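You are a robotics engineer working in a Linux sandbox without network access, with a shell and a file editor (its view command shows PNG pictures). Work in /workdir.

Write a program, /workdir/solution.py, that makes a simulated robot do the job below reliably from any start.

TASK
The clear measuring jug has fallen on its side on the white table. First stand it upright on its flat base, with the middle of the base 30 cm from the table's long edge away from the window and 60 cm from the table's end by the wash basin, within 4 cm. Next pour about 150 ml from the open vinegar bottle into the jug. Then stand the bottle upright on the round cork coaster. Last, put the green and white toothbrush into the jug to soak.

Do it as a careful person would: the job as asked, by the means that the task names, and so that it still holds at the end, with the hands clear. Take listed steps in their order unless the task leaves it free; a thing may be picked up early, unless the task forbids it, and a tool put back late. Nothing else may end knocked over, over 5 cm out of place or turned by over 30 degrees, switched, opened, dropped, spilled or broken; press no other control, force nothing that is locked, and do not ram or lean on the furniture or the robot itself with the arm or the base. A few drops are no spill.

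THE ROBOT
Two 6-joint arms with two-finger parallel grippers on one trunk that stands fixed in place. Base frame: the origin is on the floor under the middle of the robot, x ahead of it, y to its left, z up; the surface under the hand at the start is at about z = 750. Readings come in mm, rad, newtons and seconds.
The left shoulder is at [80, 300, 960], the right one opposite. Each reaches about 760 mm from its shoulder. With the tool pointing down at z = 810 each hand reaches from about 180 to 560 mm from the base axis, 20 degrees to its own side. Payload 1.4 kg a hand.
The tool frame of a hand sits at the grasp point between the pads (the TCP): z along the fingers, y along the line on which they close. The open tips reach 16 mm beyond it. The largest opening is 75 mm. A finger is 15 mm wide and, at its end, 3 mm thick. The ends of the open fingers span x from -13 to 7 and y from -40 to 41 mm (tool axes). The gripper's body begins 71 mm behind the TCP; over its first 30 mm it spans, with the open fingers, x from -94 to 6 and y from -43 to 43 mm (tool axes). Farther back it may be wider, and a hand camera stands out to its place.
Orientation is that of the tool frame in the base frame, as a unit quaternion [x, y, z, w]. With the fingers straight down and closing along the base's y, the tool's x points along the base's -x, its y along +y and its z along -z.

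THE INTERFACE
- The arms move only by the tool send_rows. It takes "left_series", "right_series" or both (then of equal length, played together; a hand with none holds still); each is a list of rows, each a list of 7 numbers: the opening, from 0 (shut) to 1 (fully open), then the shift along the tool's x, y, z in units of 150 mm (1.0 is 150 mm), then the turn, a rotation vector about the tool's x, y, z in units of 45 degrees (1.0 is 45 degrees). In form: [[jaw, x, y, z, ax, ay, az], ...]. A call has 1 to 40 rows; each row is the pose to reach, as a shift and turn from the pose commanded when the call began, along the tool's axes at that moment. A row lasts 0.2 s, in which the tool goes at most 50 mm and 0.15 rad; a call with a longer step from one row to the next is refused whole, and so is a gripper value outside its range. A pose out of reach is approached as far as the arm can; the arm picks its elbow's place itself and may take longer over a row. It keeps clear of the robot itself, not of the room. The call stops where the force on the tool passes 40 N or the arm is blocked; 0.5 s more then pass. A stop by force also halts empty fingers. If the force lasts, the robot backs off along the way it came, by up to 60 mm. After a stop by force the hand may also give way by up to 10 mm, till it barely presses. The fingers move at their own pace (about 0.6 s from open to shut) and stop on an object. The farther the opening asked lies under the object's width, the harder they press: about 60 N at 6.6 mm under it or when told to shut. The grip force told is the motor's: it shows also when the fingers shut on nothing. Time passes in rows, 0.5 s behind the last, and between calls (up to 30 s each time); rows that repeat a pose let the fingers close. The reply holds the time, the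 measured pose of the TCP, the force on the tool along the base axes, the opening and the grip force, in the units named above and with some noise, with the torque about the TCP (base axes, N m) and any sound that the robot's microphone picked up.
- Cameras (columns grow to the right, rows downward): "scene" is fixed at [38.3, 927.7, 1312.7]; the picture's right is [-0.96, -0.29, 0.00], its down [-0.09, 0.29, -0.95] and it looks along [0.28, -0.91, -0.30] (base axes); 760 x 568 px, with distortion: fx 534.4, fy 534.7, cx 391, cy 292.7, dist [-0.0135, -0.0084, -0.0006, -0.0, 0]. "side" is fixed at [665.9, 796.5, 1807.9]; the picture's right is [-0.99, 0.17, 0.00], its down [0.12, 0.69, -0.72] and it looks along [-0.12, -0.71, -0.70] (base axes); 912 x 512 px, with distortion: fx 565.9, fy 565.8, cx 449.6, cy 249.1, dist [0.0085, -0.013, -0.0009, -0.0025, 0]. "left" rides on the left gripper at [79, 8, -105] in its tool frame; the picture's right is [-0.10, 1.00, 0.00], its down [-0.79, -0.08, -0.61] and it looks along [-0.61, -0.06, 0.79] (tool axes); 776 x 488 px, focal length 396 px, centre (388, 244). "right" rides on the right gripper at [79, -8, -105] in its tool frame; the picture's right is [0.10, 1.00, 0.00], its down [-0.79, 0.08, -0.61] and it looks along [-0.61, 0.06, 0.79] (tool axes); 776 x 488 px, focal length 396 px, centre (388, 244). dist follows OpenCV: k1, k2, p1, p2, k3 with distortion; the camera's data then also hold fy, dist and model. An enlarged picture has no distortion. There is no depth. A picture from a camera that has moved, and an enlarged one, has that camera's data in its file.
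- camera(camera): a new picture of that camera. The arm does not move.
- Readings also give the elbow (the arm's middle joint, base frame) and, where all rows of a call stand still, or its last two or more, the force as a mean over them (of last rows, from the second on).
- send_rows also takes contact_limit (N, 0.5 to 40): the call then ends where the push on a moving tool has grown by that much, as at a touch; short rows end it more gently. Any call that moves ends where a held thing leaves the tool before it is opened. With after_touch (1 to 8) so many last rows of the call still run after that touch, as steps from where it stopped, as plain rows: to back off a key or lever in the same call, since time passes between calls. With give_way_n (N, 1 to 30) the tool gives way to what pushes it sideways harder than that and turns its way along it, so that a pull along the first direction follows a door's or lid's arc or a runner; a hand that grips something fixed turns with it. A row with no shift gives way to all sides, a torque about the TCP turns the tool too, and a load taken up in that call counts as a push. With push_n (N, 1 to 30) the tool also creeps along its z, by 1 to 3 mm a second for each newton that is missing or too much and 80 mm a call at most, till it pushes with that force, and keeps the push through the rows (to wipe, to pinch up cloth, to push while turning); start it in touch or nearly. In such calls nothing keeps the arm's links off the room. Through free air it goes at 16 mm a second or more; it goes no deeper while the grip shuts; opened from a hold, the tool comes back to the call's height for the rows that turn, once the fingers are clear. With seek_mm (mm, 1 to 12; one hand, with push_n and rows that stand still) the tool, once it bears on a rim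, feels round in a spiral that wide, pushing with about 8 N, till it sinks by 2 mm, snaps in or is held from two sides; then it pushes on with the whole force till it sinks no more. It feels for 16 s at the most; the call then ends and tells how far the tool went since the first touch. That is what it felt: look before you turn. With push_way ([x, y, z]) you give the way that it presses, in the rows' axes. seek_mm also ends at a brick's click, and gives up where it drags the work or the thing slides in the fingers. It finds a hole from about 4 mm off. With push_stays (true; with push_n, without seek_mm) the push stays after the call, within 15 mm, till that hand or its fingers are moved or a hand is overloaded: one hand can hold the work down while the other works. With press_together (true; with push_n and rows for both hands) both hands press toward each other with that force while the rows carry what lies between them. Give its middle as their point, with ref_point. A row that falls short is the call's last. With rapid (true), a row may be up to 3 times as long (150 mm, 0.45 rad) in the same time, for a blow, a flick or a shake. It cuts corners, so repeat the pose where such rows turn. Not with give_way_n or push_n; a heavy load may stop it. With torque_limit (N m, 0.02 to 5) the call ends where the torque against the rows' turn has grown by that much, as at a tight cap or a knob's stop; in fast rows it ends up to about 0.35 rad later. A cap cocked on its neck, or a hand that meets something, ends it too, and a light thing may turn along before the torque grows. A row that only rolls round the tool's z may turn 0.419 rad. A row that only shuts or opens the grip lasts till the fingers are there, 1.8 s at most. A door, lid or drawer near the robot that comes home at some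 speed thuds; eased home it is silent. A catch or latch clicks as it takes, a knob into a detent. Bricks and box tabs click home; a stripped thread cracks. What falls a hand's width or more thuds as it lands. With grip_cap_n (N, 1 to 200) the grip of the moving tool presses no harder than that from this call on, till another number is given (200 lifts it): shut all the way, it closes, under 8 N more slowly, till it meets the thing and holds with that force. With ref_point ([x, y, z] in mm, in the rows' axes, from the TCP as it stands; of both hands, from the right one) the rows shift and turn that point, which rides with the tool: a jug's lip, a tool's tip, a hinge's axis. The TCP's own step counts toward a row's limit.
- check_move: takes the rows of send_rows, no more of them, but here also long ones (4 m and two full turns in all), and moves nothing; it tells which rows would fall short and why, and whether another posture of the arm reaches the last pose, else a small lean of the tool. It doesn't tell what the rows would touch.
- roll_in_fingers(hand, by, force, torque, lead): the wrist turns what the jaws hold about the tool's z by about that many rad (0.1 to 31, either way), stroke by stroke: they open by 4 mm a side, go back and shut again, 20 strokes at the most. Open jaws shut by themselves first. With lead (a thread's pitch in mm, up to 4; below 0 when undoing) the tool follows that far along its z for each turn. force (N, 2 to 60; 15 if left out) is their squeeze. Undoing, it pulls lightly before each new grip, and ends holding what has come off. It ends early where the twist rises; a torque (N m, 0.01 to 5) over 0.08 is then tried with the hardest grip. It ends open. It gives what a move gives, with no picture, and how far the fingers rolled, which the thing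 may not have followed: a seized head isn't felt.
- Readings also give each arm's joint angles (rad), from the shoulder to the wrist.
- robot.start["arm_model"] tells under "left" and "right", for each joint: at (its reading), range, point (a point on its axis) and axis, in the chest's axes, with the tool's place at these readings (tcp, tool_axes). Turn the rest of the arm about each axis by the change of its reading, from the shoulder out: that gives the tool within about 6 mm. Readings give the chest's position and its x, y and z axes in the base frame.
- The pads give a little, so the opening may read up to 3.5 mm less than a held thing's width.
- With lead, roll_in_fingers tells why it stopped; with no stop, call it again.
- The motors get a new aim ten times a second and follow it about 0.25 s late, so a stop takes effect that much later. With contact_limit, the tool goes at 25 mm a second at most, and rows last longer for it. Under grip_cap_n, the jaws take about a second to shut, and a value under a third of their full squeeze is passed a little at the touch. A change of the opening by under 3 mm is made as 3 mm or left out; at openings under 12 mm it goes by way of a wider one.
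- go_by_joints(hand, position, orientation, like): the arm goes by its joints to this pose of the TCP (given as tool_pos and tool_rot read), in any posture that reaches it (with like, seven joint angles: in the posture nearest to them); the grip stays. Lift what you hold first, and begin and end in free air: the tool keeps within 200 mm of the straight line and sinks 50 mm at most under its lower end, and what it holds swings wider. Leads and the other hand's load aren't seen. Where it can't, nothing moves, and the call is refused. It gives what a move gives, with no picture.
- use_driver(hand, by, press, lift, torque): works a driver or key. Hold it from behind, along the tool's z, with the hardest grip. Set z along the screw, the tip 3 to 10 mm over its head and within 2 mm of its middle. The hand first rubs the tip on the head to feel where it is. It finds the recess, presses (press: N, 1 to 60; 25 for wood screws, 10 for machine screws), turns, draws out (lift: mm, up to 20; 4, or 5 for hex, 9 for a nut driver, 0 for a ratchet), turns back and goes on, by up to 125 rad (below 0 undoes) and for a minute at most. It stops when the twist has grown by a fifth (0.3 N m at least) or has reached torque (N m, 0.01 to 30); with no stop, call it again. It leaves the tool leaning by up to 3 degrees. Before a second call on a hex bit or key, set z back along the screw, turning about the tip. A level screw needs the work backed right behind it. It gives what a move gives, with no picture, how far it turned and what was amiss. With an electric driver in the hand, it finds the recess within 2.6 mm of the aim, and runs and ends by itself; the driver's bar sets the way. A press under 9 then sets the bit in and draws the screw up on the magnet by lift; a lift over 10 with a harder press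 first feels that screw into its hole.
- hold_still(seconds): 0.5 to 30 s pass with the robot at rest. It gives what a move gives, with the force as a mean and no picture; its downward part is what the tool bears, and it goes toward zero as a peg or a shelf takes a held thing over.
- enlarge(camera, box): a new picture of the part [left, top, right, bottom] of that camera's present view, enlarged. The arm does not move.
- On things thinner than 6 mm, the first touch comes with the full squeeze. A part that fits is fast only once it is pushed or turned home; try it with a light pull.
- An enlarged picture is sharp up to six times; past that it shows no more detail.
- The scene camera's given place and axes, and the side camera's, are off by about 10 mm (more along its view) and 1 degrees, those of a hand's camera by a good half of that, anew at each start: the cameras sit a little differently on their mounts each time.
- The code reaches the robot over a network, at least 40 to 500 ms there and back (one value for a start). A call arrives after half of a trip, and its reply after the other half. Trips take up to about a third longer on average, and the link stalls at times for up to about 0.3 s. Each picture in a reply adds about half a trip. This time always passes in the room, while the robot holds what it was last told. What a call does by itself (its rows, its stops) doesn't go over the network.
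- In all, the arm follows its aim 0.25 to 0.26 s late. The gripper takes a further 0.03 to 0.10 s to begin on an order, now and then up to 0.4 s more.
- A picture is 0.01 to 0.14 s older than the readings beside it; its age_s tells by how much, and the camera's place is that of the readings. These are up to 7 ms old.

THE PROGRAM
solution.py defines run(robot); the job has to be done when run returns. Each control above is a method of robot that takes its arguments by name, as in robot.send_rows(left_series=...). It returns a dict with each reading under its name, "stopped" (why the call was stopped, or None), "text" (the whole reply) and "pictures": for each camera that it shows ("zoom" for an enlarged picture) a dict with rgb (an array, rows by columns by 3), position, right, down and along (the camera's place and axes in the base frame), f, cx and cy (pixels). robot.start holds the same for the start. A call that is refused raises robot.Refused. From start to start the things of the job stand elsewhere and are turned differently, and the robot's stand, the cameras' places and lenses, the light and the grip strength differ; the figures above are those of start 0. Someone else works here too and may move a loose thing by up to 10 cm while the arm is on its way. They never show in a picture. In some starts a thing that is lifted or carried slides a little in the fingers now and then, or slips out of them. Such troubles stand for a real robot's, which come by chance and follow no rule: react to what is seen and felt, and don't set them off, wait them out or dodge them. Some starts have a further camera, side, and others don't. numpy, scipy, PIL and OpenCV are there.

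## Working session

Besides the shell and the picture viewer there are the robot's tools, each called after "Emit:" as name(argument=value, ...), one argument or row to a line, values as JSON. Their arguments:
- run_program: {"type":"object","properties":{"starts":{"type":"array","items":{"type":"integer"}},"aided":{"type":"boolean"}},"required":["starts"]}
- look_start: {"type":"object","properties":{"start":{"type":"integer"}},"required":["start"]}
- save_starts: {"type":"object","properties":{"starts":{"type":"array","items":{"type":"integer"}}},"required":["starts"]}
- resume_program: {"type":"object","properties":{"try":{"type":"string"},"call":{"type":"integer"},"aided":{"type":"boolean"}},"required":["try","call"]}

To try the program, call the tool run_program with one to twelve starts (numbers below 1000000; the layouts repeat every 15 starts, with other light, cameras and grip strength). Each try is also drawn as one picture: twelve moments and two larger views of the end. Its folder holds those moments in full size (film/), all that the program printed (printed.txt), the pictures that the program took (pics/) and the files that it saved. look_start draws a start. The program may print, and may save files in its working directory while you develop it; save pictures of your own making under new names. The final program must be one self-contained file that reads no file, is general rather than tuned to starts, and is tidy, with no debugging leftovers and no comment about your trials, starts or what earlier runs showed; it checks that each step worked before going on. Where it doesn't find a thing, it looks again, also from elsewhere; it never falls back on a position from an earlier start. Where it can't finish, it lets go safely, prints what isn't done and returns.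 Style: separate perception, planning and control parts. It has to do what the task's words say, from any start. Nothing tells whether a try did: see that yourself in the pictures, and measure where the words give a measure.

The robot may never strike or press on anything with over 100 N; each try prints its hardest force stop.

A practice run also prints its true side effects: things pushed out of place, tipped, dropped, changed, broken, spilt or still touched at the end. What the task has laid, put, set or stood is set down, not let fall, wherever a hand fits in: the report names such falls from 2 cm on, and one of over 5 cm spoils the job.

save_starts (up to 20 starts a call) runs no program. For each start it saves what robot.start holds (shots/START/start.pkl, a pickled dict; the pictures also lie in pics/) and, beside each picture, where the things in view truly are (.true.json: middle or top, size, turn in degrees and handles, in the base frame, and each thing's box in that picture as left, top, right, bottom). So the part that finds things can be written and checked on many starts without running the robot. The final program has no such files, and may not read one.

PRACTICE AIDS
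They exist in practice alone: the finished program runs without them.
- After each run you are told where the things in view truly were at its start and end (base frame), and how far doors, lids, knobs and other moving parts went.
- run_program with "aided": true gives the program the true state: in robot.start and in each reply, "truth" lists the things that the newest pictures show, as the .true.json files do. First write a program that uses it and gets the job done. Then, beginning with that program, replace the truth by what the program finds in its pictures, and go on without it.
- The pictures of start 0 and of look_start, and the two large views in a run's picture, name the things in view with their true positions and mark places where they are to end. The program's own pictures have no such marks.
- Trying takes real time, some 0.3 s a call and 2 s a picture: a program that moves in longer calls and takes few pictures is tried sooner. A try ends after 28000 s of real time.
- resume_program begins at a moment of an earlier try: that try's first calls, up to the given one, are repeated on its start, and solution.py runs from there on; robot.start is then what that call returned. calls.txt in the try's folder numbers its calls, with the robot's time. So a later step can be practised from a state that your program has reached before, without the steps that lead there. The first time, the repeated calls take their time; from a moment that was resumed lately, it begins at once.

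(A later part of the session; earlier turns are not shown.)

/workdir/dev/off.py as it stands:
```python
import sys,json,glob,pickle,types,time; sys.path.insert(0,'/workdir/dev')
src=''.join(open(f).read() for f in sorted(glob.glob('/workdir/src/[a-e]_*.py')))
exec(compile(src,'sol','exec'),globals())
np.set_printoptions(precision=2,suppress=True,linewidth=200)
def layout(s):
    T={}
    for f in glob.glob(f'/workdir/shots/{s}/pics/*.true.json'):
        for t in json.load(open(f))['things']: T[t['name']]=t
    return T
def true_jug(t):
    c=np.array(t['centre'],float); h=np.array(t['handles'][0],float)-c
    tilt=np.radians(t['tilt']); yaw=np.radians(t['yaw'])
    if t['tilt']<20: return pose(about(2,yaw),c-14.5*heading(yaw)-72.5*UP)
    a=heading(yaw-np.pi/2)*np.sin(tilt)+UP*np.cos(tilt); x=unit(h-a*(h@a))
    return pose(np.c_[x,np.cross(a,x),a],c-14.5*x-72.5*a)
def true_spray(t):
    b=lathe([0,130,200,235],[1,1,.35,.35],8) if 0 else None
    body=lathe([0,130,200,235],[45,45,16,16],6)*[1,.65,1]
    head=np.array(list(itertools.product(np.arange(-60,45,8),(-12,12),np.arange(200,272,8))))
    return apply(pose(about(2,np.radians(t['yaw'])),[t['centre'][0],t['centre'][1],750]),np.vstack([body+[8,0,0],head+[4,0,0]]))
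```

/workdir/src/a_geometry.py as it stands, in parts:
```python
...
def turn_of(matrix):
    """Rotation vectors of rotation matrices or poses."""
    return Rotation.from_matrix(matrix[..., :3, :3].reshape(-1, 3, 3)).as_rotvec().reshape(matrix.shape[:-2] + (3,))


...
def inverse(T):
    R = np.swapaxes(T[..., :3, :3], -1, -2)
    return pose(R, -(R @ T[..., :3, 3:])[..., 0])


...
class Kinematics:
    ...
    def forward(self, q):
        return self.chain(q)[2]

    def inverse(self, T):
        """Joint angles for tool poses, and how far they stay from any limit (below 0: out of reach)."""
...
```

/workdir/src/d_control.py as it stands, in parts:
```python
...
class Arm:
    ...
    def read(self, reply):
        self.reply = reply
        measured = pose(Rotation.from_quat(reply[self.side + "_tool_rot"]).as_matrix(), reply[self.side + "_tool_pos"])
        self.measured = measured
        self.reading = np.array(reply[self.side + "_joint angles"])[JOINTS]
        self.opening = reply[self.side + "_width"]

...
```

View /workdir/view/a.png

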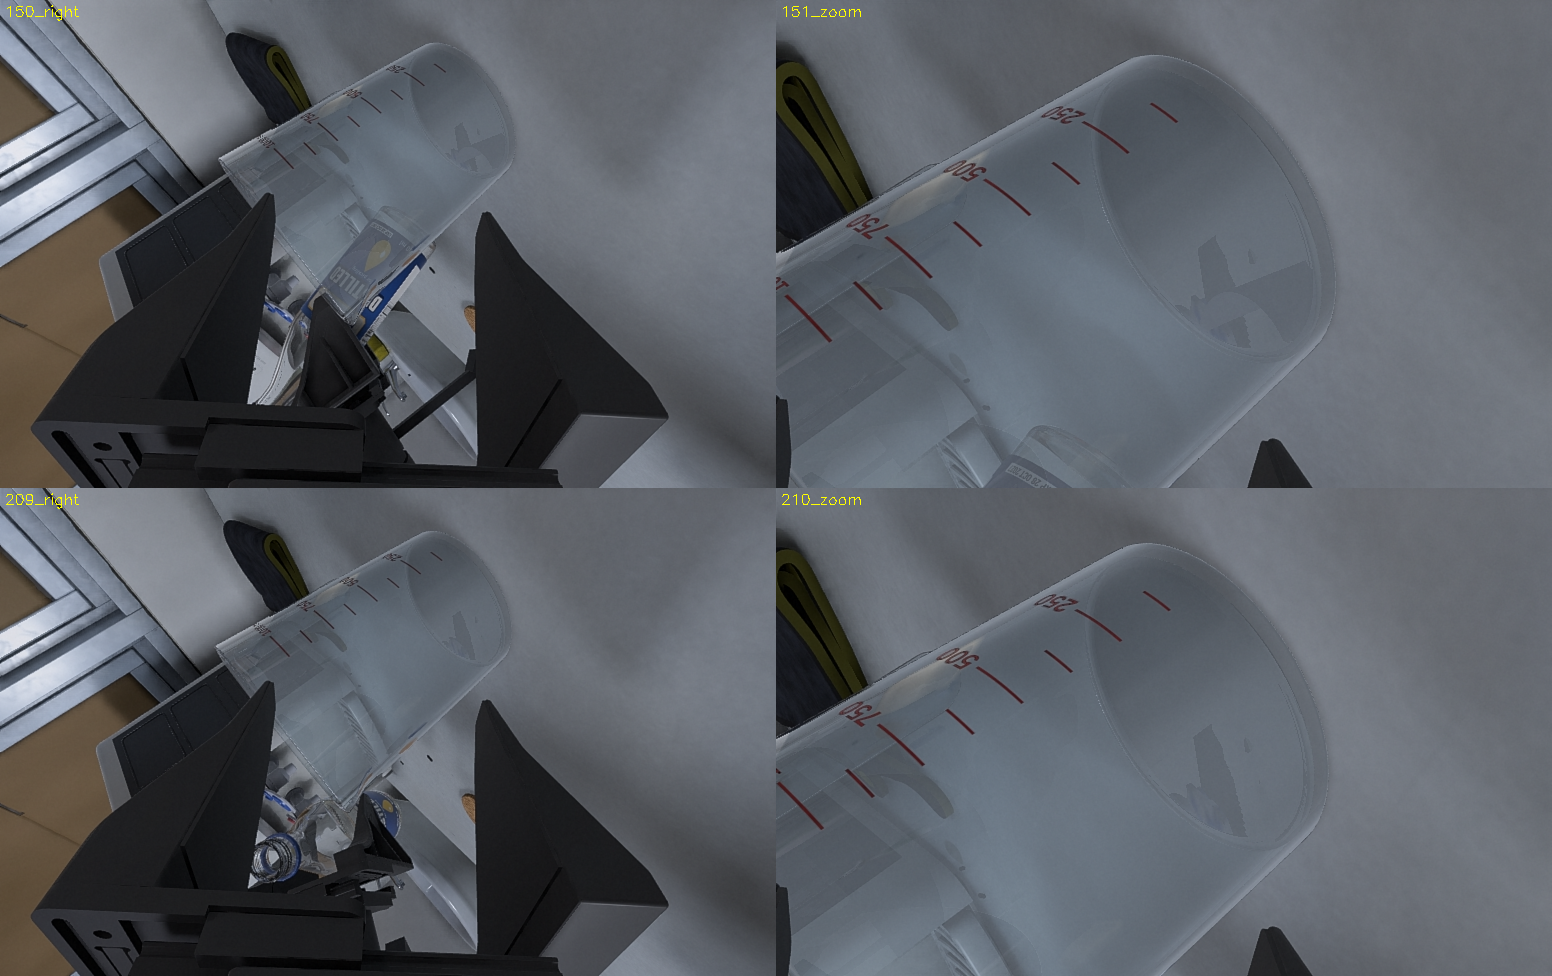

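```bash
cd /workdir && cat > dev/s1.py <<'E'
exec(open('/workdir/dev/t3.py').read().split("if __name__")[0])
np.set_printoptions(precision=3)
S=pickle.load(open(sys.argv[1]+'/sends.pkl','rb'))
for i,(side,load,q0,c0,C,q1,out,F,M) in enumerate(S):
    if load>0.5:
        k=cal.kinematics[side]; E=inverse(k.forward(C[-1]))@k.forward(q1); mv=inverse(k.forward(c0))@k.forward(C[-1]); E0=inverse(k.forward(C[-1]))@k.forward(q0)
        print(i,len(C),'move %3.0f %.2f'%(np.linalg.norm(mv[:3,3]),np.linalg.norm(turn_of(mv))),'err0 %3.0f %.2f'%(np.linalg.norm(E0[:3,3]),np.linalg.norm(turn_of(E0))),'err %3.0f %.2f'%(np.linalg.norm(E[:3,3]),np.linalg.norm(turn_of(E))),C[-1]-q1,'STOP' if out else '')
E
python3 dev/s1.py runs/009_start11; python3 dev/s1.py runs/009_start2 | head -14; sed -n '108,128p' runs/009_start11/calls.txt | tr '\n' ';'
```

```text
59 9 move  59 0.00 err0  58 0.01 err  60 0.16 [-0.002 -0.051 -0.034 -0.073  0.    -0.001] 
60 4 move  56 0.15 err0 115 0.30 err  77 0.22 [-0.004 -0.053 -0.041 -0.125  0.    -0.003] 
61 4 move  21 0.07 err0  98 0.29 err 133 0.40 [-0.004 -0.083 -0.061 -0.254  0.    -0.003] STOP
62 4 move 110 0.35 err0 110 0.35 err  88 0.25 [-0.003 -0.051 -0.058 -0.142  0.    -0.   ] STOP
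63 4 move  68 0.16 err0  68 0.16 err  80 0.23 [-0.003 -0.042 -0.06  -0.124  0.    -0.   ] STOP
64 20 move  44 0.73 err0  44 0.73 err  12 0.02 [-0.004 -0.03   0.05  -0.    -0.013 -0.032] 
66 19 move  19 0.76 err0  19 0.78 err  18 0.05 [ 0.007 -0.042 -0.002  0.022  0.005 -0.037] 
67 4 move  16 0.05 err0  35 0.10 err  23 0.06 [ 0.007 -0.04  -0.013  0.017  0.004 -0.035] 
68 4 move   6 0.01 err0  28 0.07 err  25 0.06 [ 0.006 -0.035 -0.021  0.013  0.    -0.031] 
69 4 move   3 0.01 err0  28 0.07 err  28 0.07 [ 0.004 -0.031 -0.029  0.006 -0.002 -0.027] 
70 4 move   3 0.01 err0  31 0.08 err  83 0.26 [ 0.003 -0.054 -0.054 -0.128 -0.002 -0.047] STOP
71 22 move  54 0.24 err0  55 0.24 err  19 0.05 [-0.001 -0.012 -0.021 -0.012  0.005 -0.013] 
72 10 move   7 0.09 err0  20 0.12 err  14 0.05 [ 0.001 -0.007 -0.017 -0.007  0.011 -0.023] 
73 8 move   3 0.05 err0  15 0.09 err  12 0.04 [ 0.    -0.007 -0.016 -0.001  0.011 -0.025] 
74 8 move   3 0.05 err0  14 0.09 err  11 0.04 [ 0.002 -0.007 -0.014  0.001  0.012 -0.023] 
75 8 move   3 0.05 err0  13 0.09 err  12 0.04 [ 0.002 -0.01  -0.011 -0.003  0.011 -0.02 ] 
76 8 move   3 0.05 err0  16 0.08 err  13 0.04 [ 0.001 -0.012 -0.012  0.002  0.013 -0.024] 
77 8 move   3 0.05 err0  17 0.09 err  14 0.04 [ 0.    -0.017 -0.011  0.005  0.015 -0.024] 
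78 8 move   4 0.05 err0  17 0.09 err  18 0.05 [ 0.001 -0.023 -0.01  -0.003  0.014 -0.019] 
79 8 move   4 0.05 err0  21 0.09 err  18 0.05 [ 0.    -0.025 -0.009 -0.001  0.016 -0.023] 
80 8 move   4 0.05 err0  22 0.09 err  20 0.05 [ 0.004 -0.03  -0.009  0.001  0.021 -0.023] 
81 26 move  39 1.35 err0  24 1.32 err   8 0.01 [-0.009 -0.01   0.026  0.002 -0.013 -0.015] 
62 9 move  61 0.00 err0  59 0.01 err  49 0.15 [ 0.001 -0.05  -0.039 -0.057 -0.049  0.009] 
63 4 move  44 0.14 err0  93 0.29 err  55 0.18 [ 0.001 -0.056 -0.037 -0.082 -0.058  0.005] 
64 4 move  10 0.04 err0  65 0.22 err  56 0.19 [ 0.001 -0.055 -0.035 -0.096 -0.062  0.009] 
65 6 move  21 0.07 err0  61 0.25 err  44 0.17 [ 0.005 -0.022 -0.034 -0.11  -0.042  0.006] 
67 19 move  40 0.70 err0  79 0.74 err  70 0.20 [ 0.006 -0.052 -0.055 -0.085  0.011 -0.028] 
68 4 move  13 0.07 err0  80 0.25 err  69 0.20 [ 0.004 -0.051 -0.044 -0.099  0.012 -0.028] 
69 4 move   2 0.01 err0  68 0.21 err  68 0.21 [ 0.002 -0.051 -0.037 -0.111  0.014 -0.03 ] 
70 10 move  17 0.08 err0  54 0.23 err  54 0.18 [ 0.003 -0.024 -0.027 -0.121  0.02  -0.036] 
71 10 move   6 0.08 err0  52 0.21 err  55 0.18 [ 0.005 -0.029 -0.025 -0.115  0.026 -0.039] 
72 7 move   3 0.05 err0  54 0.20 err  54 0.18 [ 0.006 -0.024 -0.031 -0.112  0.035 -0.037] 
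73 7 move   2 0.05 err0  53 0.19 err  55 0.18 [ 0.002 -0.026 -0.033 -0.108  0.028 -0.039] 
74 7 move   2 0.05 err0  55 0.19 err  55 0.18 [ 0.004 -0.025 -0.034 -0.108  0.038 -0.039] 
75 7 move   2 0.05 err0  56 0.19 err  56 0.17 [ 0.005 -0.027 -0.036 -0.102  0.042 -0.042] 
76 7 move   2 0.05 err0  56 0.19 err  56 0.17 [ 0.003 -0.026 -0.039 -0.102  0.044 -0.038] 
108 255.3 s send_rows;109 257.4 s send_rows;110 258.7 s hold_still;111 258.9 s camera;112 261.9 s send_rows;113 263.5 s send_rows;114 265.5 s send_rows;115 267.7 s send_rows;116 269.8 s send_rows;117 271.0 s hold_still;118 271.3 s camera;119 306.1 s send_rows;120 310.6 s send_rows;121 311.8 s hold_still;122 312.1 s camera;123 314.2 s enlarge;124 318.9 s send_rows;125 320.5 s send_rows;126 322.0 s send_rows;127 323.6 s send_rows;128 325.7 s send_rows;
```

```bash
cd /workdir && ls && wc -l src/*.py dev/*.py && cat build.sh && cat src/a_geometry.py
```

```text
__pycache__
build.sh
dev
pics
runs
shots
solution.py
src
start0
view
   220 src/a_geometry.py
   337 src/b_perception.py
   287 src/b_things.py
     0 src/b_vinegar.py
   191 src/c_planning.py
   223 src/c_plans.py
   160 src/d_control.py
   241 src/e_job.py
    18 dev/ba0.py
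    39 dev/ba1.py
    90 dev/ba2.py
    52 dev/ba3.py
    25 dev/cal1.py
    13 dev/cal2.py
    27 dev/ex1.py
    34 dev/ex2.py
    28 dev/ex3.py
    29 dev/ex4.py
    51 dev/ex_base.py
    60 dev/fitjug.py
    19 dev/fitshape.py
    36 dev/harness.py
    72 dev/kin.py
    21 dev/ld.py
    11 dev/mont.py
     9 dev/o1.py
    16 dev/o2.py
    10 dev/o3.py
    20 dev/off.py
    18 dev/p1.py
    15 dev/p2.py
    18 dev/p3.py
    29 dev/r1.py
     7 dev/s1.py
    39 dev/sv.py
    32 dev/t1.py
    35 dev/t2.py
    25 dev/t3.py
     8 dev/t4.py
  2565 total
#!/bin/sh
cd /workdir && cat src/a_geometry.py src/b_perception.py src/b_things.py src/b_vinegar.py src/c_planning.py src/c_plans.py src/d_control.py src/e_job.py $1 > solution.py && python3 -m py_compile solution.py && python3 -m pyflakes solution.py 2>/dev/null; date
"""Stand the measuring jug up, pour vinegar into it, put the bottle on the coaster, soak the toothbrush.

Lengths are in mm, angles in rad, poses are 4 x 4 matrices in the base frame.
The parts are: geometry and shapes, perception, planning, control, and the job itself.
"""
import itertools

import cv2
import numpy as np
from scipy.optimize import least_squares
from scipy.spatial import cKDTree
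from scipy.spatial.transform import Rotation

# ======================================================================================
# Geometry and shapes
# ======================================================================================

TABLE_Z = 750.0
UP = np.array([0.0, 0.0, 1.0])
SIDES = ("left", "right")
JOINTS = [0, 1, 3, 4, 5, 6]          # the third of the seven readings is a fixed joint
MAX_OPENING = 75.0
FROM_LONG_EDGE, FROM_END, AMOUNT_ML = 300.0, 600.0, 150.0


def unit(v):
    v = np.asarray(v, float)
    return v / (np.linalg.norm(v, axis=-1, keepdims=True) + 1e-12)


def turn(vector):
    """Rotation matrices of rotation vectors."""
    vector = np.asarray(vector, float)
    return Rotation.from_rotvec(vector.reshape(-1, 3)).as_matrix().reshape(vector.shape + (3,))


def turn_of(matrix):
    """Rotation vectors of rotation matrices or poses."""
    return Rotation.from_matrix(matrix[..., :3, :3].reshape(-1, 3, 3)).as_rotvec().reshape(matrix.shape[:-2] + (3,))


def about(axis, angle):
    """Rotation matrices about the x (0), y (1) or z (2) axis."""
    angle = np.asarray(angle, float)
    i, j = (axis + 1) % 3, (axis + 2) % 3
    R = np.zeros(angle.shape + (3, 3))
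    R[..., axis, axis] = 1
    R[..., i, i] = R[..., j, j] = np.cos(angle)
    R[..., j, i] = np.sin(angle)
    R[..., i, j] = -np.sin(angle)
    return R


def pose(R=np.eye(3), p=(0, 0, 0)):
    R, p = np.asarray(R, float), np.asarray(p, float)
    T = np.zeros(np.broadcast_shapes(R.shape[:-2], p.shape[:-1]) + (4, 4))
    T[..., :3, :3], T[..., :3, 3], T[..., 3, 3] = R, p, 1
    return T


def shift(p):
    return pose(p=p)


def inverse(T):
    R = np.swapaxes(T[..., :3, :3], -1, -2)
    return pose(R, -(R @ T[..., :3, 3:])[..., 0])


def apply(T, points):
    """Points (..., n, 3) moved by poses (..., 4, 4)."""
    return np.asarray(points, float) @ np.swapaxes(T[..., :3, :3], -1, -2) + T[..., None, :3, 3]


def tool_axes(z, y):
    """The tool's orientation with the fingers along z, closing along y."""
    z, y = np.broadcast_arrays(unit(z), unit(y))
    return np.stack([np.cross(y, z), y, z], -1)


def heading(angle):
    angle = np.asarray(angle, float)
    return np.stack([np.cos(angle), np.sin(angle), np.zeros_like(angle)], -1)


def between(A, B, count):
    """Poses on the straight way from A to B, both included."""
    s = np.linspace(0, 1, count)[:, None]
    R = A[:3, :3] @ turn(s * turn_of(inverse(A) @ B))
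    return pose(R, A[:3, 3] + s * (B[:3, 3] - A[:3, 3]))


def tilt_of(T):
    return np.arccos(np.clip(T[..., 2, 2], -1, 1))


def is_upright(T):
    return tilt_of(T) < 0.3


def distance(A, B):
    return np.linalg.norm(A[..., :3, 3] - B[..., :3, 3], axis=-1)


def circle(radius, z, count=24):
    return heading(np.linspace(0, 2 * np.pi, count, endpoint=False)) * radius + [0, 0, z]


def lathe(heights, radii, step):
    """Points about one step apart on a surface of revolution."""
    levels = np.linspace(heights[0], heights[-1], int((heights[-1] - heights[0]) / step) + 2)
    rings = [(np.interp(z, heights, radii), z) for z in levels]
    return np.vstack([circle(r, z, max(4, int(2 * np.pi * r / step) + 1)) for r, z in rings])


class Jug:
    """Frame: origin in the middle of the base, z toward the mouth, x toward the handle."""
    HEIGHT, BASE_RADIUS, RIM_RADIUS, WALL, FLOOR, SPOUT = 145.0, 50.0, 60.0, 1.8, 3.0, 12.0
    TAPER = (RIM_RADIUS - BASE_RADIUS) / HEIGHT
    HANDLE = np.array([[58, 0, 129], [78, 0, 130], [91, 0, 126], [96, 0, 112], [93, 0, 70], [90, 0, 28.0]])
    HANDLE_HALF = np.array([4.5, 9.0, 4.5])

    @classmethod
    def radius(cls, z):
        return cls.BASE_RADIUS + cls.TAPER * z

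    @classmethod
    def points(cls, step=8.0):
        body = lathe([0, cls.HEIGHT], [cls.BASE_RADIUS, cls.RIM_RADIUS], step)
        bar = np.vstack([np.linspace(a, b, int(np.linalg.norm(b - a) / step) + 2)
                         for a, b in zip(cls.HANDLE[:-1], cls.HANDLE[1:])])
        side = [0, cls.HANDLE_HALF[1], 0]
        return np.vstack([body, bar + side, bar - side, [[-cls.RIM_RADIUS - cls.SPOUT, 0, cls.HEIGHT]]])


class Bottle:
    """Frame: origin in the middle of the base, z toward the mouth."""
    HEIGHTS, RADII = [0, 130, 143, 180, 200, 233], [33, 33, 31, 18, 15, 15]
    HEIGHT, RADIUS, RING_Z, RING_RADIUS, LIP_RADIUS, LABEL = 233.0, 32.7, 214.0, 16.0, 13.0, (16.0, 123.0)

    @classmethod
    def points(cls, step=8.0):
        return lathe(cls.HEIGHTS, cls.RADII, step)


class Brush:
    """Frame: origin in the middle of its length on the line of its handle, x toward the head."""
    HALF, GREEN, AXIS_Z = 95.0, (-67.0, -3.0), 5.0
    STATIONS, RADII = [-95, -70, -5, 15, 55, 68, 95], [5, 7, 6, 4, 3.5, 6, 6]

    @classmethod
    def points(cls, step=8.0):
        return lathe([-cls.HALF, cls.HALF], [5, 5], step)[:, [2, 0, 1]]


class Sprayer:
    """Frame: origin in the middle of the base, the nozzle toward -x."""
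    GREEN = np.array([[-51, 0, 260], [-49, 0, 248], [-42, 0, 225], [-38, 0, 208], [2, 0, 212], [2, 0, 202.0]])

    @classmethod
    def points(cls, step=8.0):
        body = lathe([0, 125, 190], [47, 47, 24], step) * [1, 0.7, 1]
        head = np.array(list(itertools.product(np.arange(-60, 54, step), (-14, 14), np.arange(196, 276, step))))
        return np.vstack([body, head])


class Coaster:
    """Frame: origin in the middle of its underside."""
    RADIUS, HEIGHT = 50.0, 6.0


class Kinematics:
    """One arm: a yaw, three pitch joints, a wrist yaw and a roll."""

    def __init__(self, model, chest):
        q = np.array(model["at"])[JOINTS]
        point, axis = np.array(model["point"])[JOINTS] + chest, np.array(model["axis"])[JOINTS]
        self.low, self.high = np.array(model["range"])[JOINTS].T
        self.sign = np.sign(axis[0, 2])
        self.base = np.array([point[0, 0], point[0, 1], point[1, 2]])
        forearm = point[3] - point[2]
        wrist = point[4] + axis[4] * ((point[5] - point[4]) @ axis[4])
        self.bend = np.arctan2(np.hypot(*forearm[:2]), forearm[2]) - q[1] - q[2]
        self.links = [np.linalg.norm(v) for v in (point[1] - self.base, point[2] - point[1], forearm, wrist - point[3])]
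        self.tip = np.array(model["tool_axes"]) @ (np.array(model["tcp"]) + chest - wrist)

    def chain(self, q):
        """The shoulder, elbow, forearm's end and wrist (..., 4, 3), the wrist link's axes, and the tool's pose."""
        q = np.asarray(q, float)
        yaw, pitch = self.sign * q[..., 0], q[..., 1] + q[..., 2] + q[..., 3]
        slope = np.stack([np.full_like(yaw, np.pi / 2), q[..., 1], q[..., 1] + q[..., 2] + self.bend, pitch], -1)
        steps = np.sin(slope)[..., None] * heading(yaw)[..., None, :] + np.cos(slope)[..., None] * UP
        points = self.base + np.cumsum(steps * np.array(self.links)[:, None], axis=-2)
        link = about(2, yaw) @ about(1, pitch)
        R = link @ about(0, self.sign * (q[..., 4] - np.pi / 2)) @ about(2, self.sign * q[..., 5])
        return points, link, pose(R, points[..., 3, :] + R @ self.tip)

    def forward(self, q):
        return self.chain(q)[2]

    def inverse(self, T):
        """Joint angles for tool poses, and how far they stay from any limit (below 0: out of reach)."""
        shoulder, upper, fore, last = self.links
        wrist = T[..., :3, 3] - T[..., :3, :3] @ self.tip - self.base
        yaw = np.arctan2(wrist[..., 1], wrist[..., 0])
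        R = about(2, -yaw) @ T[..., :3, :3]
        pitch = np.mod(np.arctan2(R[..., 0, 2], R[..., 2, 2]) + np.pi / 2, 2 * np.pi) - np.pi / 2
        out = np.hypot(wrist[..., 0], wrist[..., 1]) - shoulder - last * np.sin(pitch)
        high = wrist[..., 2] - last * np.cos(pitch)
        elbow = np.arccos(np.clip((out ** 2 + high ** 2 - upper ** 2 - fore ** 2) / (2 * upper * fore), -1, 1))
        lift = np.arctan2(out, high) - np.arctan2(fore * np.sin(elbow), upper + fore * np.cos(elbow))
        q = np.stack([self.sign * yaw, lift, elbow - self.bend, pitch - lift - elbow + self.bend,
                      np.pi / 2 - self.sign * np.arcsin(np.clip(R[..., 1, 2], -1, 1)),
                      self.sign * np.arctan2(R[..., 1, 0], R[..., 1, 1])], -1)
        return q, self.slack(q)

    def slack(self, q):
        return np.minimum(np.minimum(q - self.low, self.high - q).min(-1), q[..., 2] + self.bend - 0.3)
```

```bash
cd /workdir && cat src/d_control.py src/e_job.py
```

```text
# ======================================================================================
# Control
# ======================================================================================

class Trouble(Exception):
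    """A step did not go as planned."""


class Arm:
    """Moves one arm along true tool poses. The calibration turns them into what the motors must read."""

    def __init__(self, robot, side, calibration):
        self.robot, self.side, self.calibration = robot, side, calibration
        self.kinematics = calibration.kinematics[side]
        self.grip = 1.0
        self.holds, self.held = None, None    # the name of the thing in the hand, and its pose in the tool frame
        self.trim = np.zeros(6)               # what the command must lead the soft joints by
        self.read(robot.start)
        self.command = self.kinematics.forward(self.reading)

    def read(self, reply):
        self.reply = reply
        measured = pose(Rotation.from_quat(reply[self.side + "_tool_rot"]).as_matrix(), reply[self.side + "_tool_pos"])
        self.measured = measured
        self.reading = np.array(reply[self.side + "_joint angles"])[JOINTS]
        self.opening = reply[self.side + "_width"]

    @property
    def load(self):
        return HANDLING[self.holds].mass if self.holds else 0.0

    @property
    def pose(self):
        return self.calibration.tool(self.side, self.reading, self.load)

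    @property
    def q(self):
        return self.kinematics.inverse(self.pose)[0]

    def send(self, commands, **options):
        """Send commanded poses as rows. Returns why the arm stopped, or None."""
        steps = inverse(self.command) @ commands
        rows = np.c_[np.full(len(steps), self.grip), steps[:, :3, 3] / 150, turn_of(steps) / (np.pi / 4)]
        self.read(self.robot.send_rows(**{self.side + "_series": rows.tolist()}, **options))
        self.command = commands[-1]
        stopped = self.reply["stopped"] or next((str(v) for k, v in self.reply.items() if "out of reach" in k), None)
        if stopped:
            self.command, self.trim = self.measured, np.zeros(6)
        return stopped

    def follow(self, poses, speed=1.0, trim=None, **options):
        """Go through true tool poses, starting and ending gently; the trim changes to the given one on the way."""
        trim = self.trim if trim is None else trim
        goal = self.calibration.readings(self.side, np.asarray(poses), self.load)
        start = self.kinematics.inverse(self.command)[0]
        fade = np.linspace(1, 0, len(goal))[:, None]
        q = goal + trim + fade * (start - goal[0] - trim)
        q = np.clip(q, self.kinematics.low + 0.005, self.kinematics.high - 0.005)
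        T = self.kinematics.forward(q)
        effort = np.maximum(np.linalg.norm(np.diff(T[:, :3, 3], axis=0), axis=1) / 40,
                            np.linalg.norm(turn_of(inverse(T[:-1]) @ T[1:]), axis=1) / 0.125)
        done = np.r_[0, np.cumsum(np.maximum(effort, np.abs(np.diff(q, axis=0)).max(1) / 0.14) + 1e-6)]
        calls = int(done[-1] / speed / 36) + 1
        rows = np.arange(int(done[-1] / speed / calls) + 4) + 0.5
        at = np.cumsum(np.tile(np.minimum(3, np.minimum(rows, rows[::-1])), calls))
        commands = self.kinematics.forward(np.stack([np.interp(at / at[-1] * done[-1], done, c) for c in q.T], -1))
        self.trim = trim
        return next(filter(None, (self.send(part, **options) for part in np.split(commands, calls))), None)

    def travel(self, path, speed=1.0):
        stopped = self.follow(self.kinematics.forward(path), speed, trim=self.trim if self.load else np.zeros(6))
        if stopped:
            raise Trouble(f"the {self.side} arm was stopped on its way: {stopped}")

    def slide(self, goal, speed=0.5, **options):
        """A straight move to a true tool pose."""
        now = self.calibration.tool(self.side, self.kinematics.inverse(self.command)[0] - self.trim, self.load)
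        return self.follow(between(now, goal, 12), speed, **options)

    def settle(self, goal, within=1.2, rounds=4):
        """Lead the command until the joints have brought the tool to this true pose."""
        for _ in range(rounds):
            miss = inverse(goal) @ self.pose
            if max(np.linalg.norm(miss[:3, 3]), 100 * np.linalg.norm(turn_of(miss))) < within:
                return
            wanted = self.calibration.readings(self.side, goal, self.load)
            self.trim = np.clip(self.trim + 0.9 * (wanted - self.reading), -0.15, 0.15)
            q = np.clip(wanted + self.trim, self.kinematics.low + 0.005, self.kinematics.high - 0.005)
            self.send(between(self.command, self.kinematics.forward(q), 4)[[1, 2, 3, 3]])

    def move_to(self, goal, speed=0.5, within=1.2):
        stopped = self.slide(goal, speed)
        if stopped:
            raise Trouble(f"the {self.side} hand was stopped: {stopped}")
        before = inverse(goal) @ self.pose
        self.settle(goal, within)
        miss = inverse(goal) @ self.pose
        print("  move", np.round(before[:3, 3], 1), np.round(np.degrees(turn_of(before)), 1), "->", np.round(miss[:3, 3], 1), np.round(np.degrees(turn_of(miss)), 1), np.round(self.trim, 3))

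    def set_grip(self, opening, rows=4, **options):
        self.grip = float(np.clip(opening / MAX_OPENING, 0, 1))
        self.send(np.repeat(self.command[None], rows, 0), **options)

    def wait(self, seconds):
        self.read(self.robot.hold_still(seconds=seconds))


class Eyes:
    """Takes pictures with the hands' cameras and ties each into the calibration."""

    def __init__(self, robot, arms, calibration, scene):
        self.robot, self.arms, self.calibration, self.scene = robot, arms, calibration, scene

    def look(self, arm, tie=True):
        arm.wait(0.5)
        view = View(self.robot.camera(camera=arm.side)["pictures"][arm.side], arm.side, arm.reading, arm.opening, arm.load)
        self.calibration.add(view)
        self.mask(view)
        if tie and self.calibration.connect(len(self.calibration.views) - 1, reach=24):
            self.calibration.solve(rounds=4)
        return view

    def enlarge(self, view, points):
        """A sharper picture of the points, while the arm still stands where it took the view."""
        pixels, size = view.project(points), np.array(view.rgb.shape[1::-1], float)
        box = size * np.clip((np.ptp(pixels, axis=0) / size).max() * 1.15, 1 / 6, 1)
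        corner = np.clip((pixels.min(0) + pixels.max(0) - box) / 2, 0, size - box)
        picture = self.robot.enlarge(camera=view.side, box=np.r_[corner, corner + box].round().tolist())["pictures"]["zoom"]
        part = View(picture, view.side, view.q, view.opening, view.load, whole=view)
        self.mask(part)
        return part

    def mask(self, view):
        """Mark what the arms hide, and where known things hide the table."""
        to_camera = inverse(view.pose)
        for piece in hand_outlines(view.opening):
            view.hide(apply(inverse(self.calibration.mount(view.side)), piece), 0.015 if self.calibration.fingertips else 0.06)
        for arm in self.arms.values():
            hand = hand_spheres(arm.side, arm.opening)
            centres, radii = arm_spheres(arm.kinematics, hand, arm.q)
            for k in range(len(hand) + 3 if arm.side == view.side else 0, len(radii)):
                view.hide(apply(to_camera, skin(centres[k:k + 1], radii[k:k + 1])), 0.005)
            if arm.holds:
                self.scene[arm.holds] = arm.pose @ arm.held
        for cloud in self.scene.clouds():
            view.hide(apply(to_camera, cloud), 0.02, view.bare)


def make_calibration(start):
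    chest = np.array(start["chest position"])
    kinematics = {side: Kinematics(start["arm_model"][side], chest) for side in SIDES}
    mounts = {}
    for side in SIDES:
        picture = start["pictures"][side]
        axes = Rotation.from_matrix(np.stack([picture[k] for k in ("right", "down", "along")], -1)).as_matrix()
        tool = pose(Rotation.from_quat(start[side + "_tool_rot"]).as_matrix(), start[side + "_tool_pos"])
        mounts[side] = inverse(tool) @ pose(axes, picture["position"])
    return Calibration(kinematics, mounts)


# ======================================================================================
# The job
# ======================================================================================

# postures for the first look round; together they show each part of the table from several sides
SURVEY = {"left": [(-0.67, -0.35, 1.79, 1.31, 1.46, 1.77), (-0.60, -0.18, 1.75, 1.39, 1.02, 1.90),
                   (-0.95, -0.36, 1.85, 1.40, 1.10, 1.64), (0.89, -0.11, 1.52, 1.34, 1.62, -0.55),
                   (1.08, -0.14, 1.57, 1.05, 1.98, -1.89), (0.73, -0.36, 1.80, 1.40, 2.32, -1.87),
                   (0.24, -0.19, 1.86, 1.18, 2.44, -1.29), (0.35, -0.11, 1.43, 1.38, 1.77, -0.59)],
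          "right": [(0.03, -0.34, 1.73, 1.38, 1.37, 1.29), (-0.30, -0.31, 1.71, 1.40, 1.13, 1.79),
                    (0.46, -0.31, 1.97, 0.71, 0.81, 1.81), (0.41, -0.23, 1.70, 1.40, 2.34, -0.58),
                    (-0.08, -0.51, 1.98, 1.18, 2.03, -1.41), (0.81, 0.00, 1.29, 1.38, 1.90, -1.90),
                    (0.89, -0.17, 1.52, 1.35, 2.19, -1.79)]}
TALLEST = 270.0
FINDERS = {"jug": find_jug, "bottle": find_bottle, "brush": find_brush, "coaster": find_coaster}
OUTLINES = {"jug": jug_outline, "bottle": bottle_outline, "brush": brush_outline, "coaster": coaster_outline}
MIDDLES = {"jug": (0, 0, 72), "bottle": (0, 0, 110), "brush": (-30, 0, 0), "coaster": (0, 0, 0)}


class Skills:
    """Looking, taking and setting down, each checked by the cameras."""

    def __init__(self, robot):
        self.calibration, self.scene = make_calibration(robot.start), Scene()
        self.arms = {side: Arm(robot, side, self.calibration) for side in SIDES}
        self.eyes = Eyes(robot, self.arms, self.calibration, self.scene)
        self.unseen = [area_grid(TABLE_Z + TALLEST, 25.0).reshape(-1, 3)]

    def other(self, arm):
        return self.arms[SIDES[1 - SIDES.index(arm.side)]]

    def space(self, arm, without=(), opening=None, loaded=True, extra=()):
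        other = self.other(arm)
        if other.holds:
            self.scene[other.holds] = other.pose @ other.held
        clouds = self.scene.clouds(without=(arm.holds, *without)) + self.unseen + list(extra)
        load = apply(arm.held, Scene.SHAPES[arm.holds].points(14.0)) if arm.holds and loaded else None
        return Space(arm, other, clouds, self.scene.limits(), opening or max(arm.opening, arm.grip * MAX_OPENING), load)

    def go(self, arm, postures, speed=1.0):
        """Take the arm to the first of the postures that it has a way to. Returns its index, or None."""
        space = self.space(arm)
        up = arm.held[:3, 2] if arm.holds == "bottle" else None
        for margin in (28.0, 16.0):
            for k, q in enumerate(postures):
                path = space.route(arm.q, q, up, margin, tries=300)
                if path is not None:
                    arm.travel(path, speed * (1 if margin > 20 else 0.6))
                    return k
        return None

    def reach(self, arm, tools, speed=1.0):
        k = self.go(arm, arm.kinematics.inverse(np.array(tools))[0], speed)
        if k is None:
            raise Trouble(f"the {arm.side} arm finds no free way")
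        return k

    def park(self, arm):
        arm.grip = 1.0
        if np.abs(arm.q - PARKED).max() > 0.15:
            self.go(arm, [PARKED, PARKED + [0, -0.2, -0.2, 0, 0, 0]])

    def view_from(self, arm, target, eye, roam=40.0, roll=None, extra=(), tie=True):
        """Look at the target from about the eye. Returns the view, or None if the arm cannot get there."""
        arm.grip = 1.0
        postures = viewing_postures(self.space(arm, extra=extra), self.calibration.mount(arm.side),
                                    np.asarray(target, float), np.asarray(eye, float), roam, roll)
        return None if self.go(arm, postures[:12:4]) is None else self.eyes.look(arm, tie)

    def views_of(self, place, high=330.0):
        """New views of a place from several sides, one after the other, by the free arms."""
        arms = sorted((a for a in self.arms.values() if not a.holds), key=lambda a: np.linalg.norm(a.kinematics.base - place))
        for arm in arms:
            toward = unit((arm.kinematics.base - place) * [1, 1, 0])
            for angle, away in ((0.8, 150), (-0.8, 150), (0, 40)):
                view = self.view_from(arm, place, place + about(2, angle) @ toward * away + high * UP)
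                if view is not None:
                    yield view
            self.park(arm)

    def locate(self, name, near=None, views=()):
        """Find a thing: first round the place where it should be, then anywhere."""
        views = list(views)
        places = [] if near is None else [np.r_[near[:2], TABLE_Z + 40]]
        places += [np.array([x, y, TABLE_Z + 40]) for y in (-150, 150, -400, 400) for x in (320, 500)]
        for k, place in enumerate(places):
            for view in self.views_of(place):
                views.append(view)
                T = FINDERS[name](views[-6:], near if k == 0 else None) if len(views) > 1 else None
                if T is not None:
                    self.scene[name] = T
                    return T
        raise Trouble(f"the {name} is nowhere to be seen")

    def recheck(self, name, view):
        """The pose of a thing on the table as a close view shows it; Trouble if it is not about where it was."""
        T, outline = self.scene[name], OUTLINES[name]
        spread = [0, 0, 0 if name == "bottle" else 0.04, 4, 4, 0]
        found = fit_outline([view], outline, T, spread, MIDDLES[name], (3, 2, 1.4, 1, 0.7, 0, 0))
        support, seen = agreement([view], outline, found)
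        print("  recheck", name, np.round(found[:3, 3] - T[:3, 3], 1), round(support, 2), round(seen, 2), np.round((view.as_felt(found) - found)[:3, 3], 1))
        if support < 0.2 or distance(found, T) > 20:
            raise Trouble(f"the {name} is no longer where it was")
        self.scene[name] = slide_to_grip([view], found) if name == "brush" else found
        return view.as_felt(self.scene[name])

    def check_hold(self, arm, views, slack=1.0):
        """Fit the held thing's pose in the hand; Trouble if the hand does not hold it."""
        name, outline = arm.holds, OUTLINES[arm.holds]
        tool = views[0].pose @ inverse(self.calibration.mount(arm.side))
        start = tool @ arm.held
        spread = slack * np.array([0.04, 0.08, 0.04, 4, 1, 4])
        found = fit_outline(views, outline, start, spread, inverse(arm.held)[:3, 3], axes=tool[:3, :3])
        support, seen = agreement(views, outline, found)
        change = inverse(tool) @ found @ inverse(arm.held)
        print("  hold", name, np.round(change[:3, 3], 1), np.round(np.degrees(turn_of(change)), 1), round(support, 2), round(seen, 2), arm.opening)
        low, high = HANDLING[name].held
        if support < 0.15 or not low <= arm.opening <= high:
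            raise Trouble(f"the {name} is not in the hand")
        arm.held = inverse(tool) @ found

    def take(self, arm, name, options):
        """Grasp a thing by the first option that the arm has a way to, and lift it."""
        handling = HANDLING[name]
        self.park(self.other(arm))
        arm.grip = handling.opening / MAX_OPENING
        k = self.reach(arm, [backed(self.scene[name] @ grasp, handling.standoffs[:1])[0] for _, grasp, _ in options])
        grasp, thing = options[k][1], self.scene[name]
        for standoff in handling.standoffs:
            arm.move_to(backed(thing @ grasp, [standoff])[0])
            thing = self.recheck(name, self.eyes.look(arm))
        arm.move_to(thing @ grasp, speed=0.2)
        arm.set_grip(0, rows=6)
        arm.holds, arm.held = name, inverse(arm.pose) @ thing
        arm.held[:3, 3] = inverse(grasp)[:3, 3] * [0, 1, 0] + arm.held[:3, 3] * [1, 0, 1]
        self.check_hold(arm, [self.eyes.look(arm, tie=False)])
        self.lift(arm)
        self.check_hold(arm, [self.eyes.look(arm)])
        return options[k]

    def lift(self, arm):
        """Raise the held thing, a little to the side where that keeps it clearer of its neighbours."""
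        space = self.space(arm)
        ways = np.vstack([[0, 0, 0], circle(0.4, 0, 8)]) + UP
        poses = shift(ways[:, None] * np.array([15, 30, 45, 60])[:, None]) @ arm.pose
        q, ok = space.solve(poses)
        score = space.clearance(q, low=100, enough=25).mean(1) + 100 * ok.all(1) + 2 * (np.arange(len(ways)) == 0)
        arm.move_to(poses[score.argmax(), -1], speed=0.3, within=3.0)

    def side_view(self, arm, target, high):
        """A view by the other hand from the side, out of this arm's way."""
        helper = self.other(arm)
        toward = unit((helper.kinematics.base - target) * [1, 1, 0])
        return self.view_from(helper, target, target + 270 * toward + high * UP, roam=50.0)

    def set_down(self, arm, options):
        """Carry the held thing over the first goal that the arm has a way to, lower it there and let go."""
        name = arm.holds
        k = self.reach(arm, [raised(goal @ inverse(arm.held), [50])[0] for _, goal in options], speed=0.6)
        goal = options[k][1]
        arm.move_to(raised(goal @ inverse(arm.held), [25])[0], within=3.0)
        side = self.side_view(arm, apply(goal, [MIDDLES[name]])[0], 150)
        self.check_hold(arm, [self.eyes.look(arm)] + ([side] if side else []))
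        arm.move_to(raised(goal @ inverse(arm.held), [8])[0], speed=0.3)
        arm.slide(raised(goal @ inverse(arm.held), [-3])[0], speed=0.1)
        print("  down", np.round((arm.pose @ arm.held - goal)[:3, 3], 1), arm.reply[arm.side + "_contact_force"])
        self.let_go(arm, goal)

    def let_go(self, arm, T):
        name, handling = arm.holds, HANDLING[arm.holds]
        self.scene[name] = T
        arm.set_grip(handling.opening, rows=5)
        arm.holds = arm.held = None
        arm.slide(backed(arm.pose, handling.standoffs[:1])[0], speed=0.3)


class Job(Skills):
    """The steps of the task."""

    def leave_start(self):
        """Draw the shut hands back and up, clear of whatever stands near them."""
        for arm in self.arms.values():
            arm.set_grip(0, rows=3)
            arm.slide(shift([-40, 0, 12]) @ arm.pose, 0.5)
            arm.slide(shift([0, 0, 105]) @ arm.pose, 0.6)
            arm.grip = 1.0
            arm.travel(np.linspace(arm.q, PARKED, 20))

    def survey(self):
        self.leave_start()
        calibration, scene = self.calibration, self.scene
        for side, arm in self.arms.items():
            for q in SURVEY[side]:
                if self.go(arm, [np.array(q)]) is not None:
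                    self.eyes.look(arm, tie=False)
            self.park(arm)
        views = list(calibration.views)
        for side in SIDES:
            own = [view for view in views if view.side == side]
            tips = find_fingertips(own)
            if tips is not None:
                calibration.fingertips[side] = own[0], tips
        calibration.register((60, 15))
        scene.corner = find_table_corner(views)
        scene["sprayer"] = find_sprayer(views)
        for name, find in FINDERS.items():
            scene[name] = find(views)
        for name in ("coaster", "bottle", "jug"):
            if scene[name] is None:
                self.locate(name)
        self.unseen = []
        for name, T in scene.poses.items():
            print(name, None if T is None else np.round(T[:3, 3]))

    def best_arm(self, name, plan):
        """The arm with the best options for a thing, and those options."""
        choices = []
        for arm in self.arms.values():
            self.park(self.other(arm))
            options = plan(self.space(arm, without=(name, "brush"), opening=HANDLING[name].opening), self.scene)
            choices += [(options[0][0], arm, options)] if options else []
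        if not choices:
            raise Trouble(f"no hand can take the {name} as it lies")
        return max(choices, key=lambda choice: choice[0])[1:]

    def stand_jug(self):
        arm, options = self.best_arm("jug", plan_jug)
        self.take(arm, "jug", options)
        goals, room = jug_goals(self.scene)
        space = self.space(arm, without=("brush",), opening=HANDLING["jug"].opening, loaded=False)
        self.set_down(arm, plan_set_down(space, "jug", goals, inverse(arm.held), room))
        T = self.locate("jug", self.scene.jug_place)
        print("jug at", np.round(T[:3, 3] - self.scene.jug_place, 1), is_upright(T))

    def take_bottle(self):
        arm = self.arms["left"]
        self.park(self.other(arm))
        options = plan_bottle(self.space(arm, without=("bottle",), opening=MAX_OPENING), self.scene, True)
        self.take(arm, "bottle", options)
```

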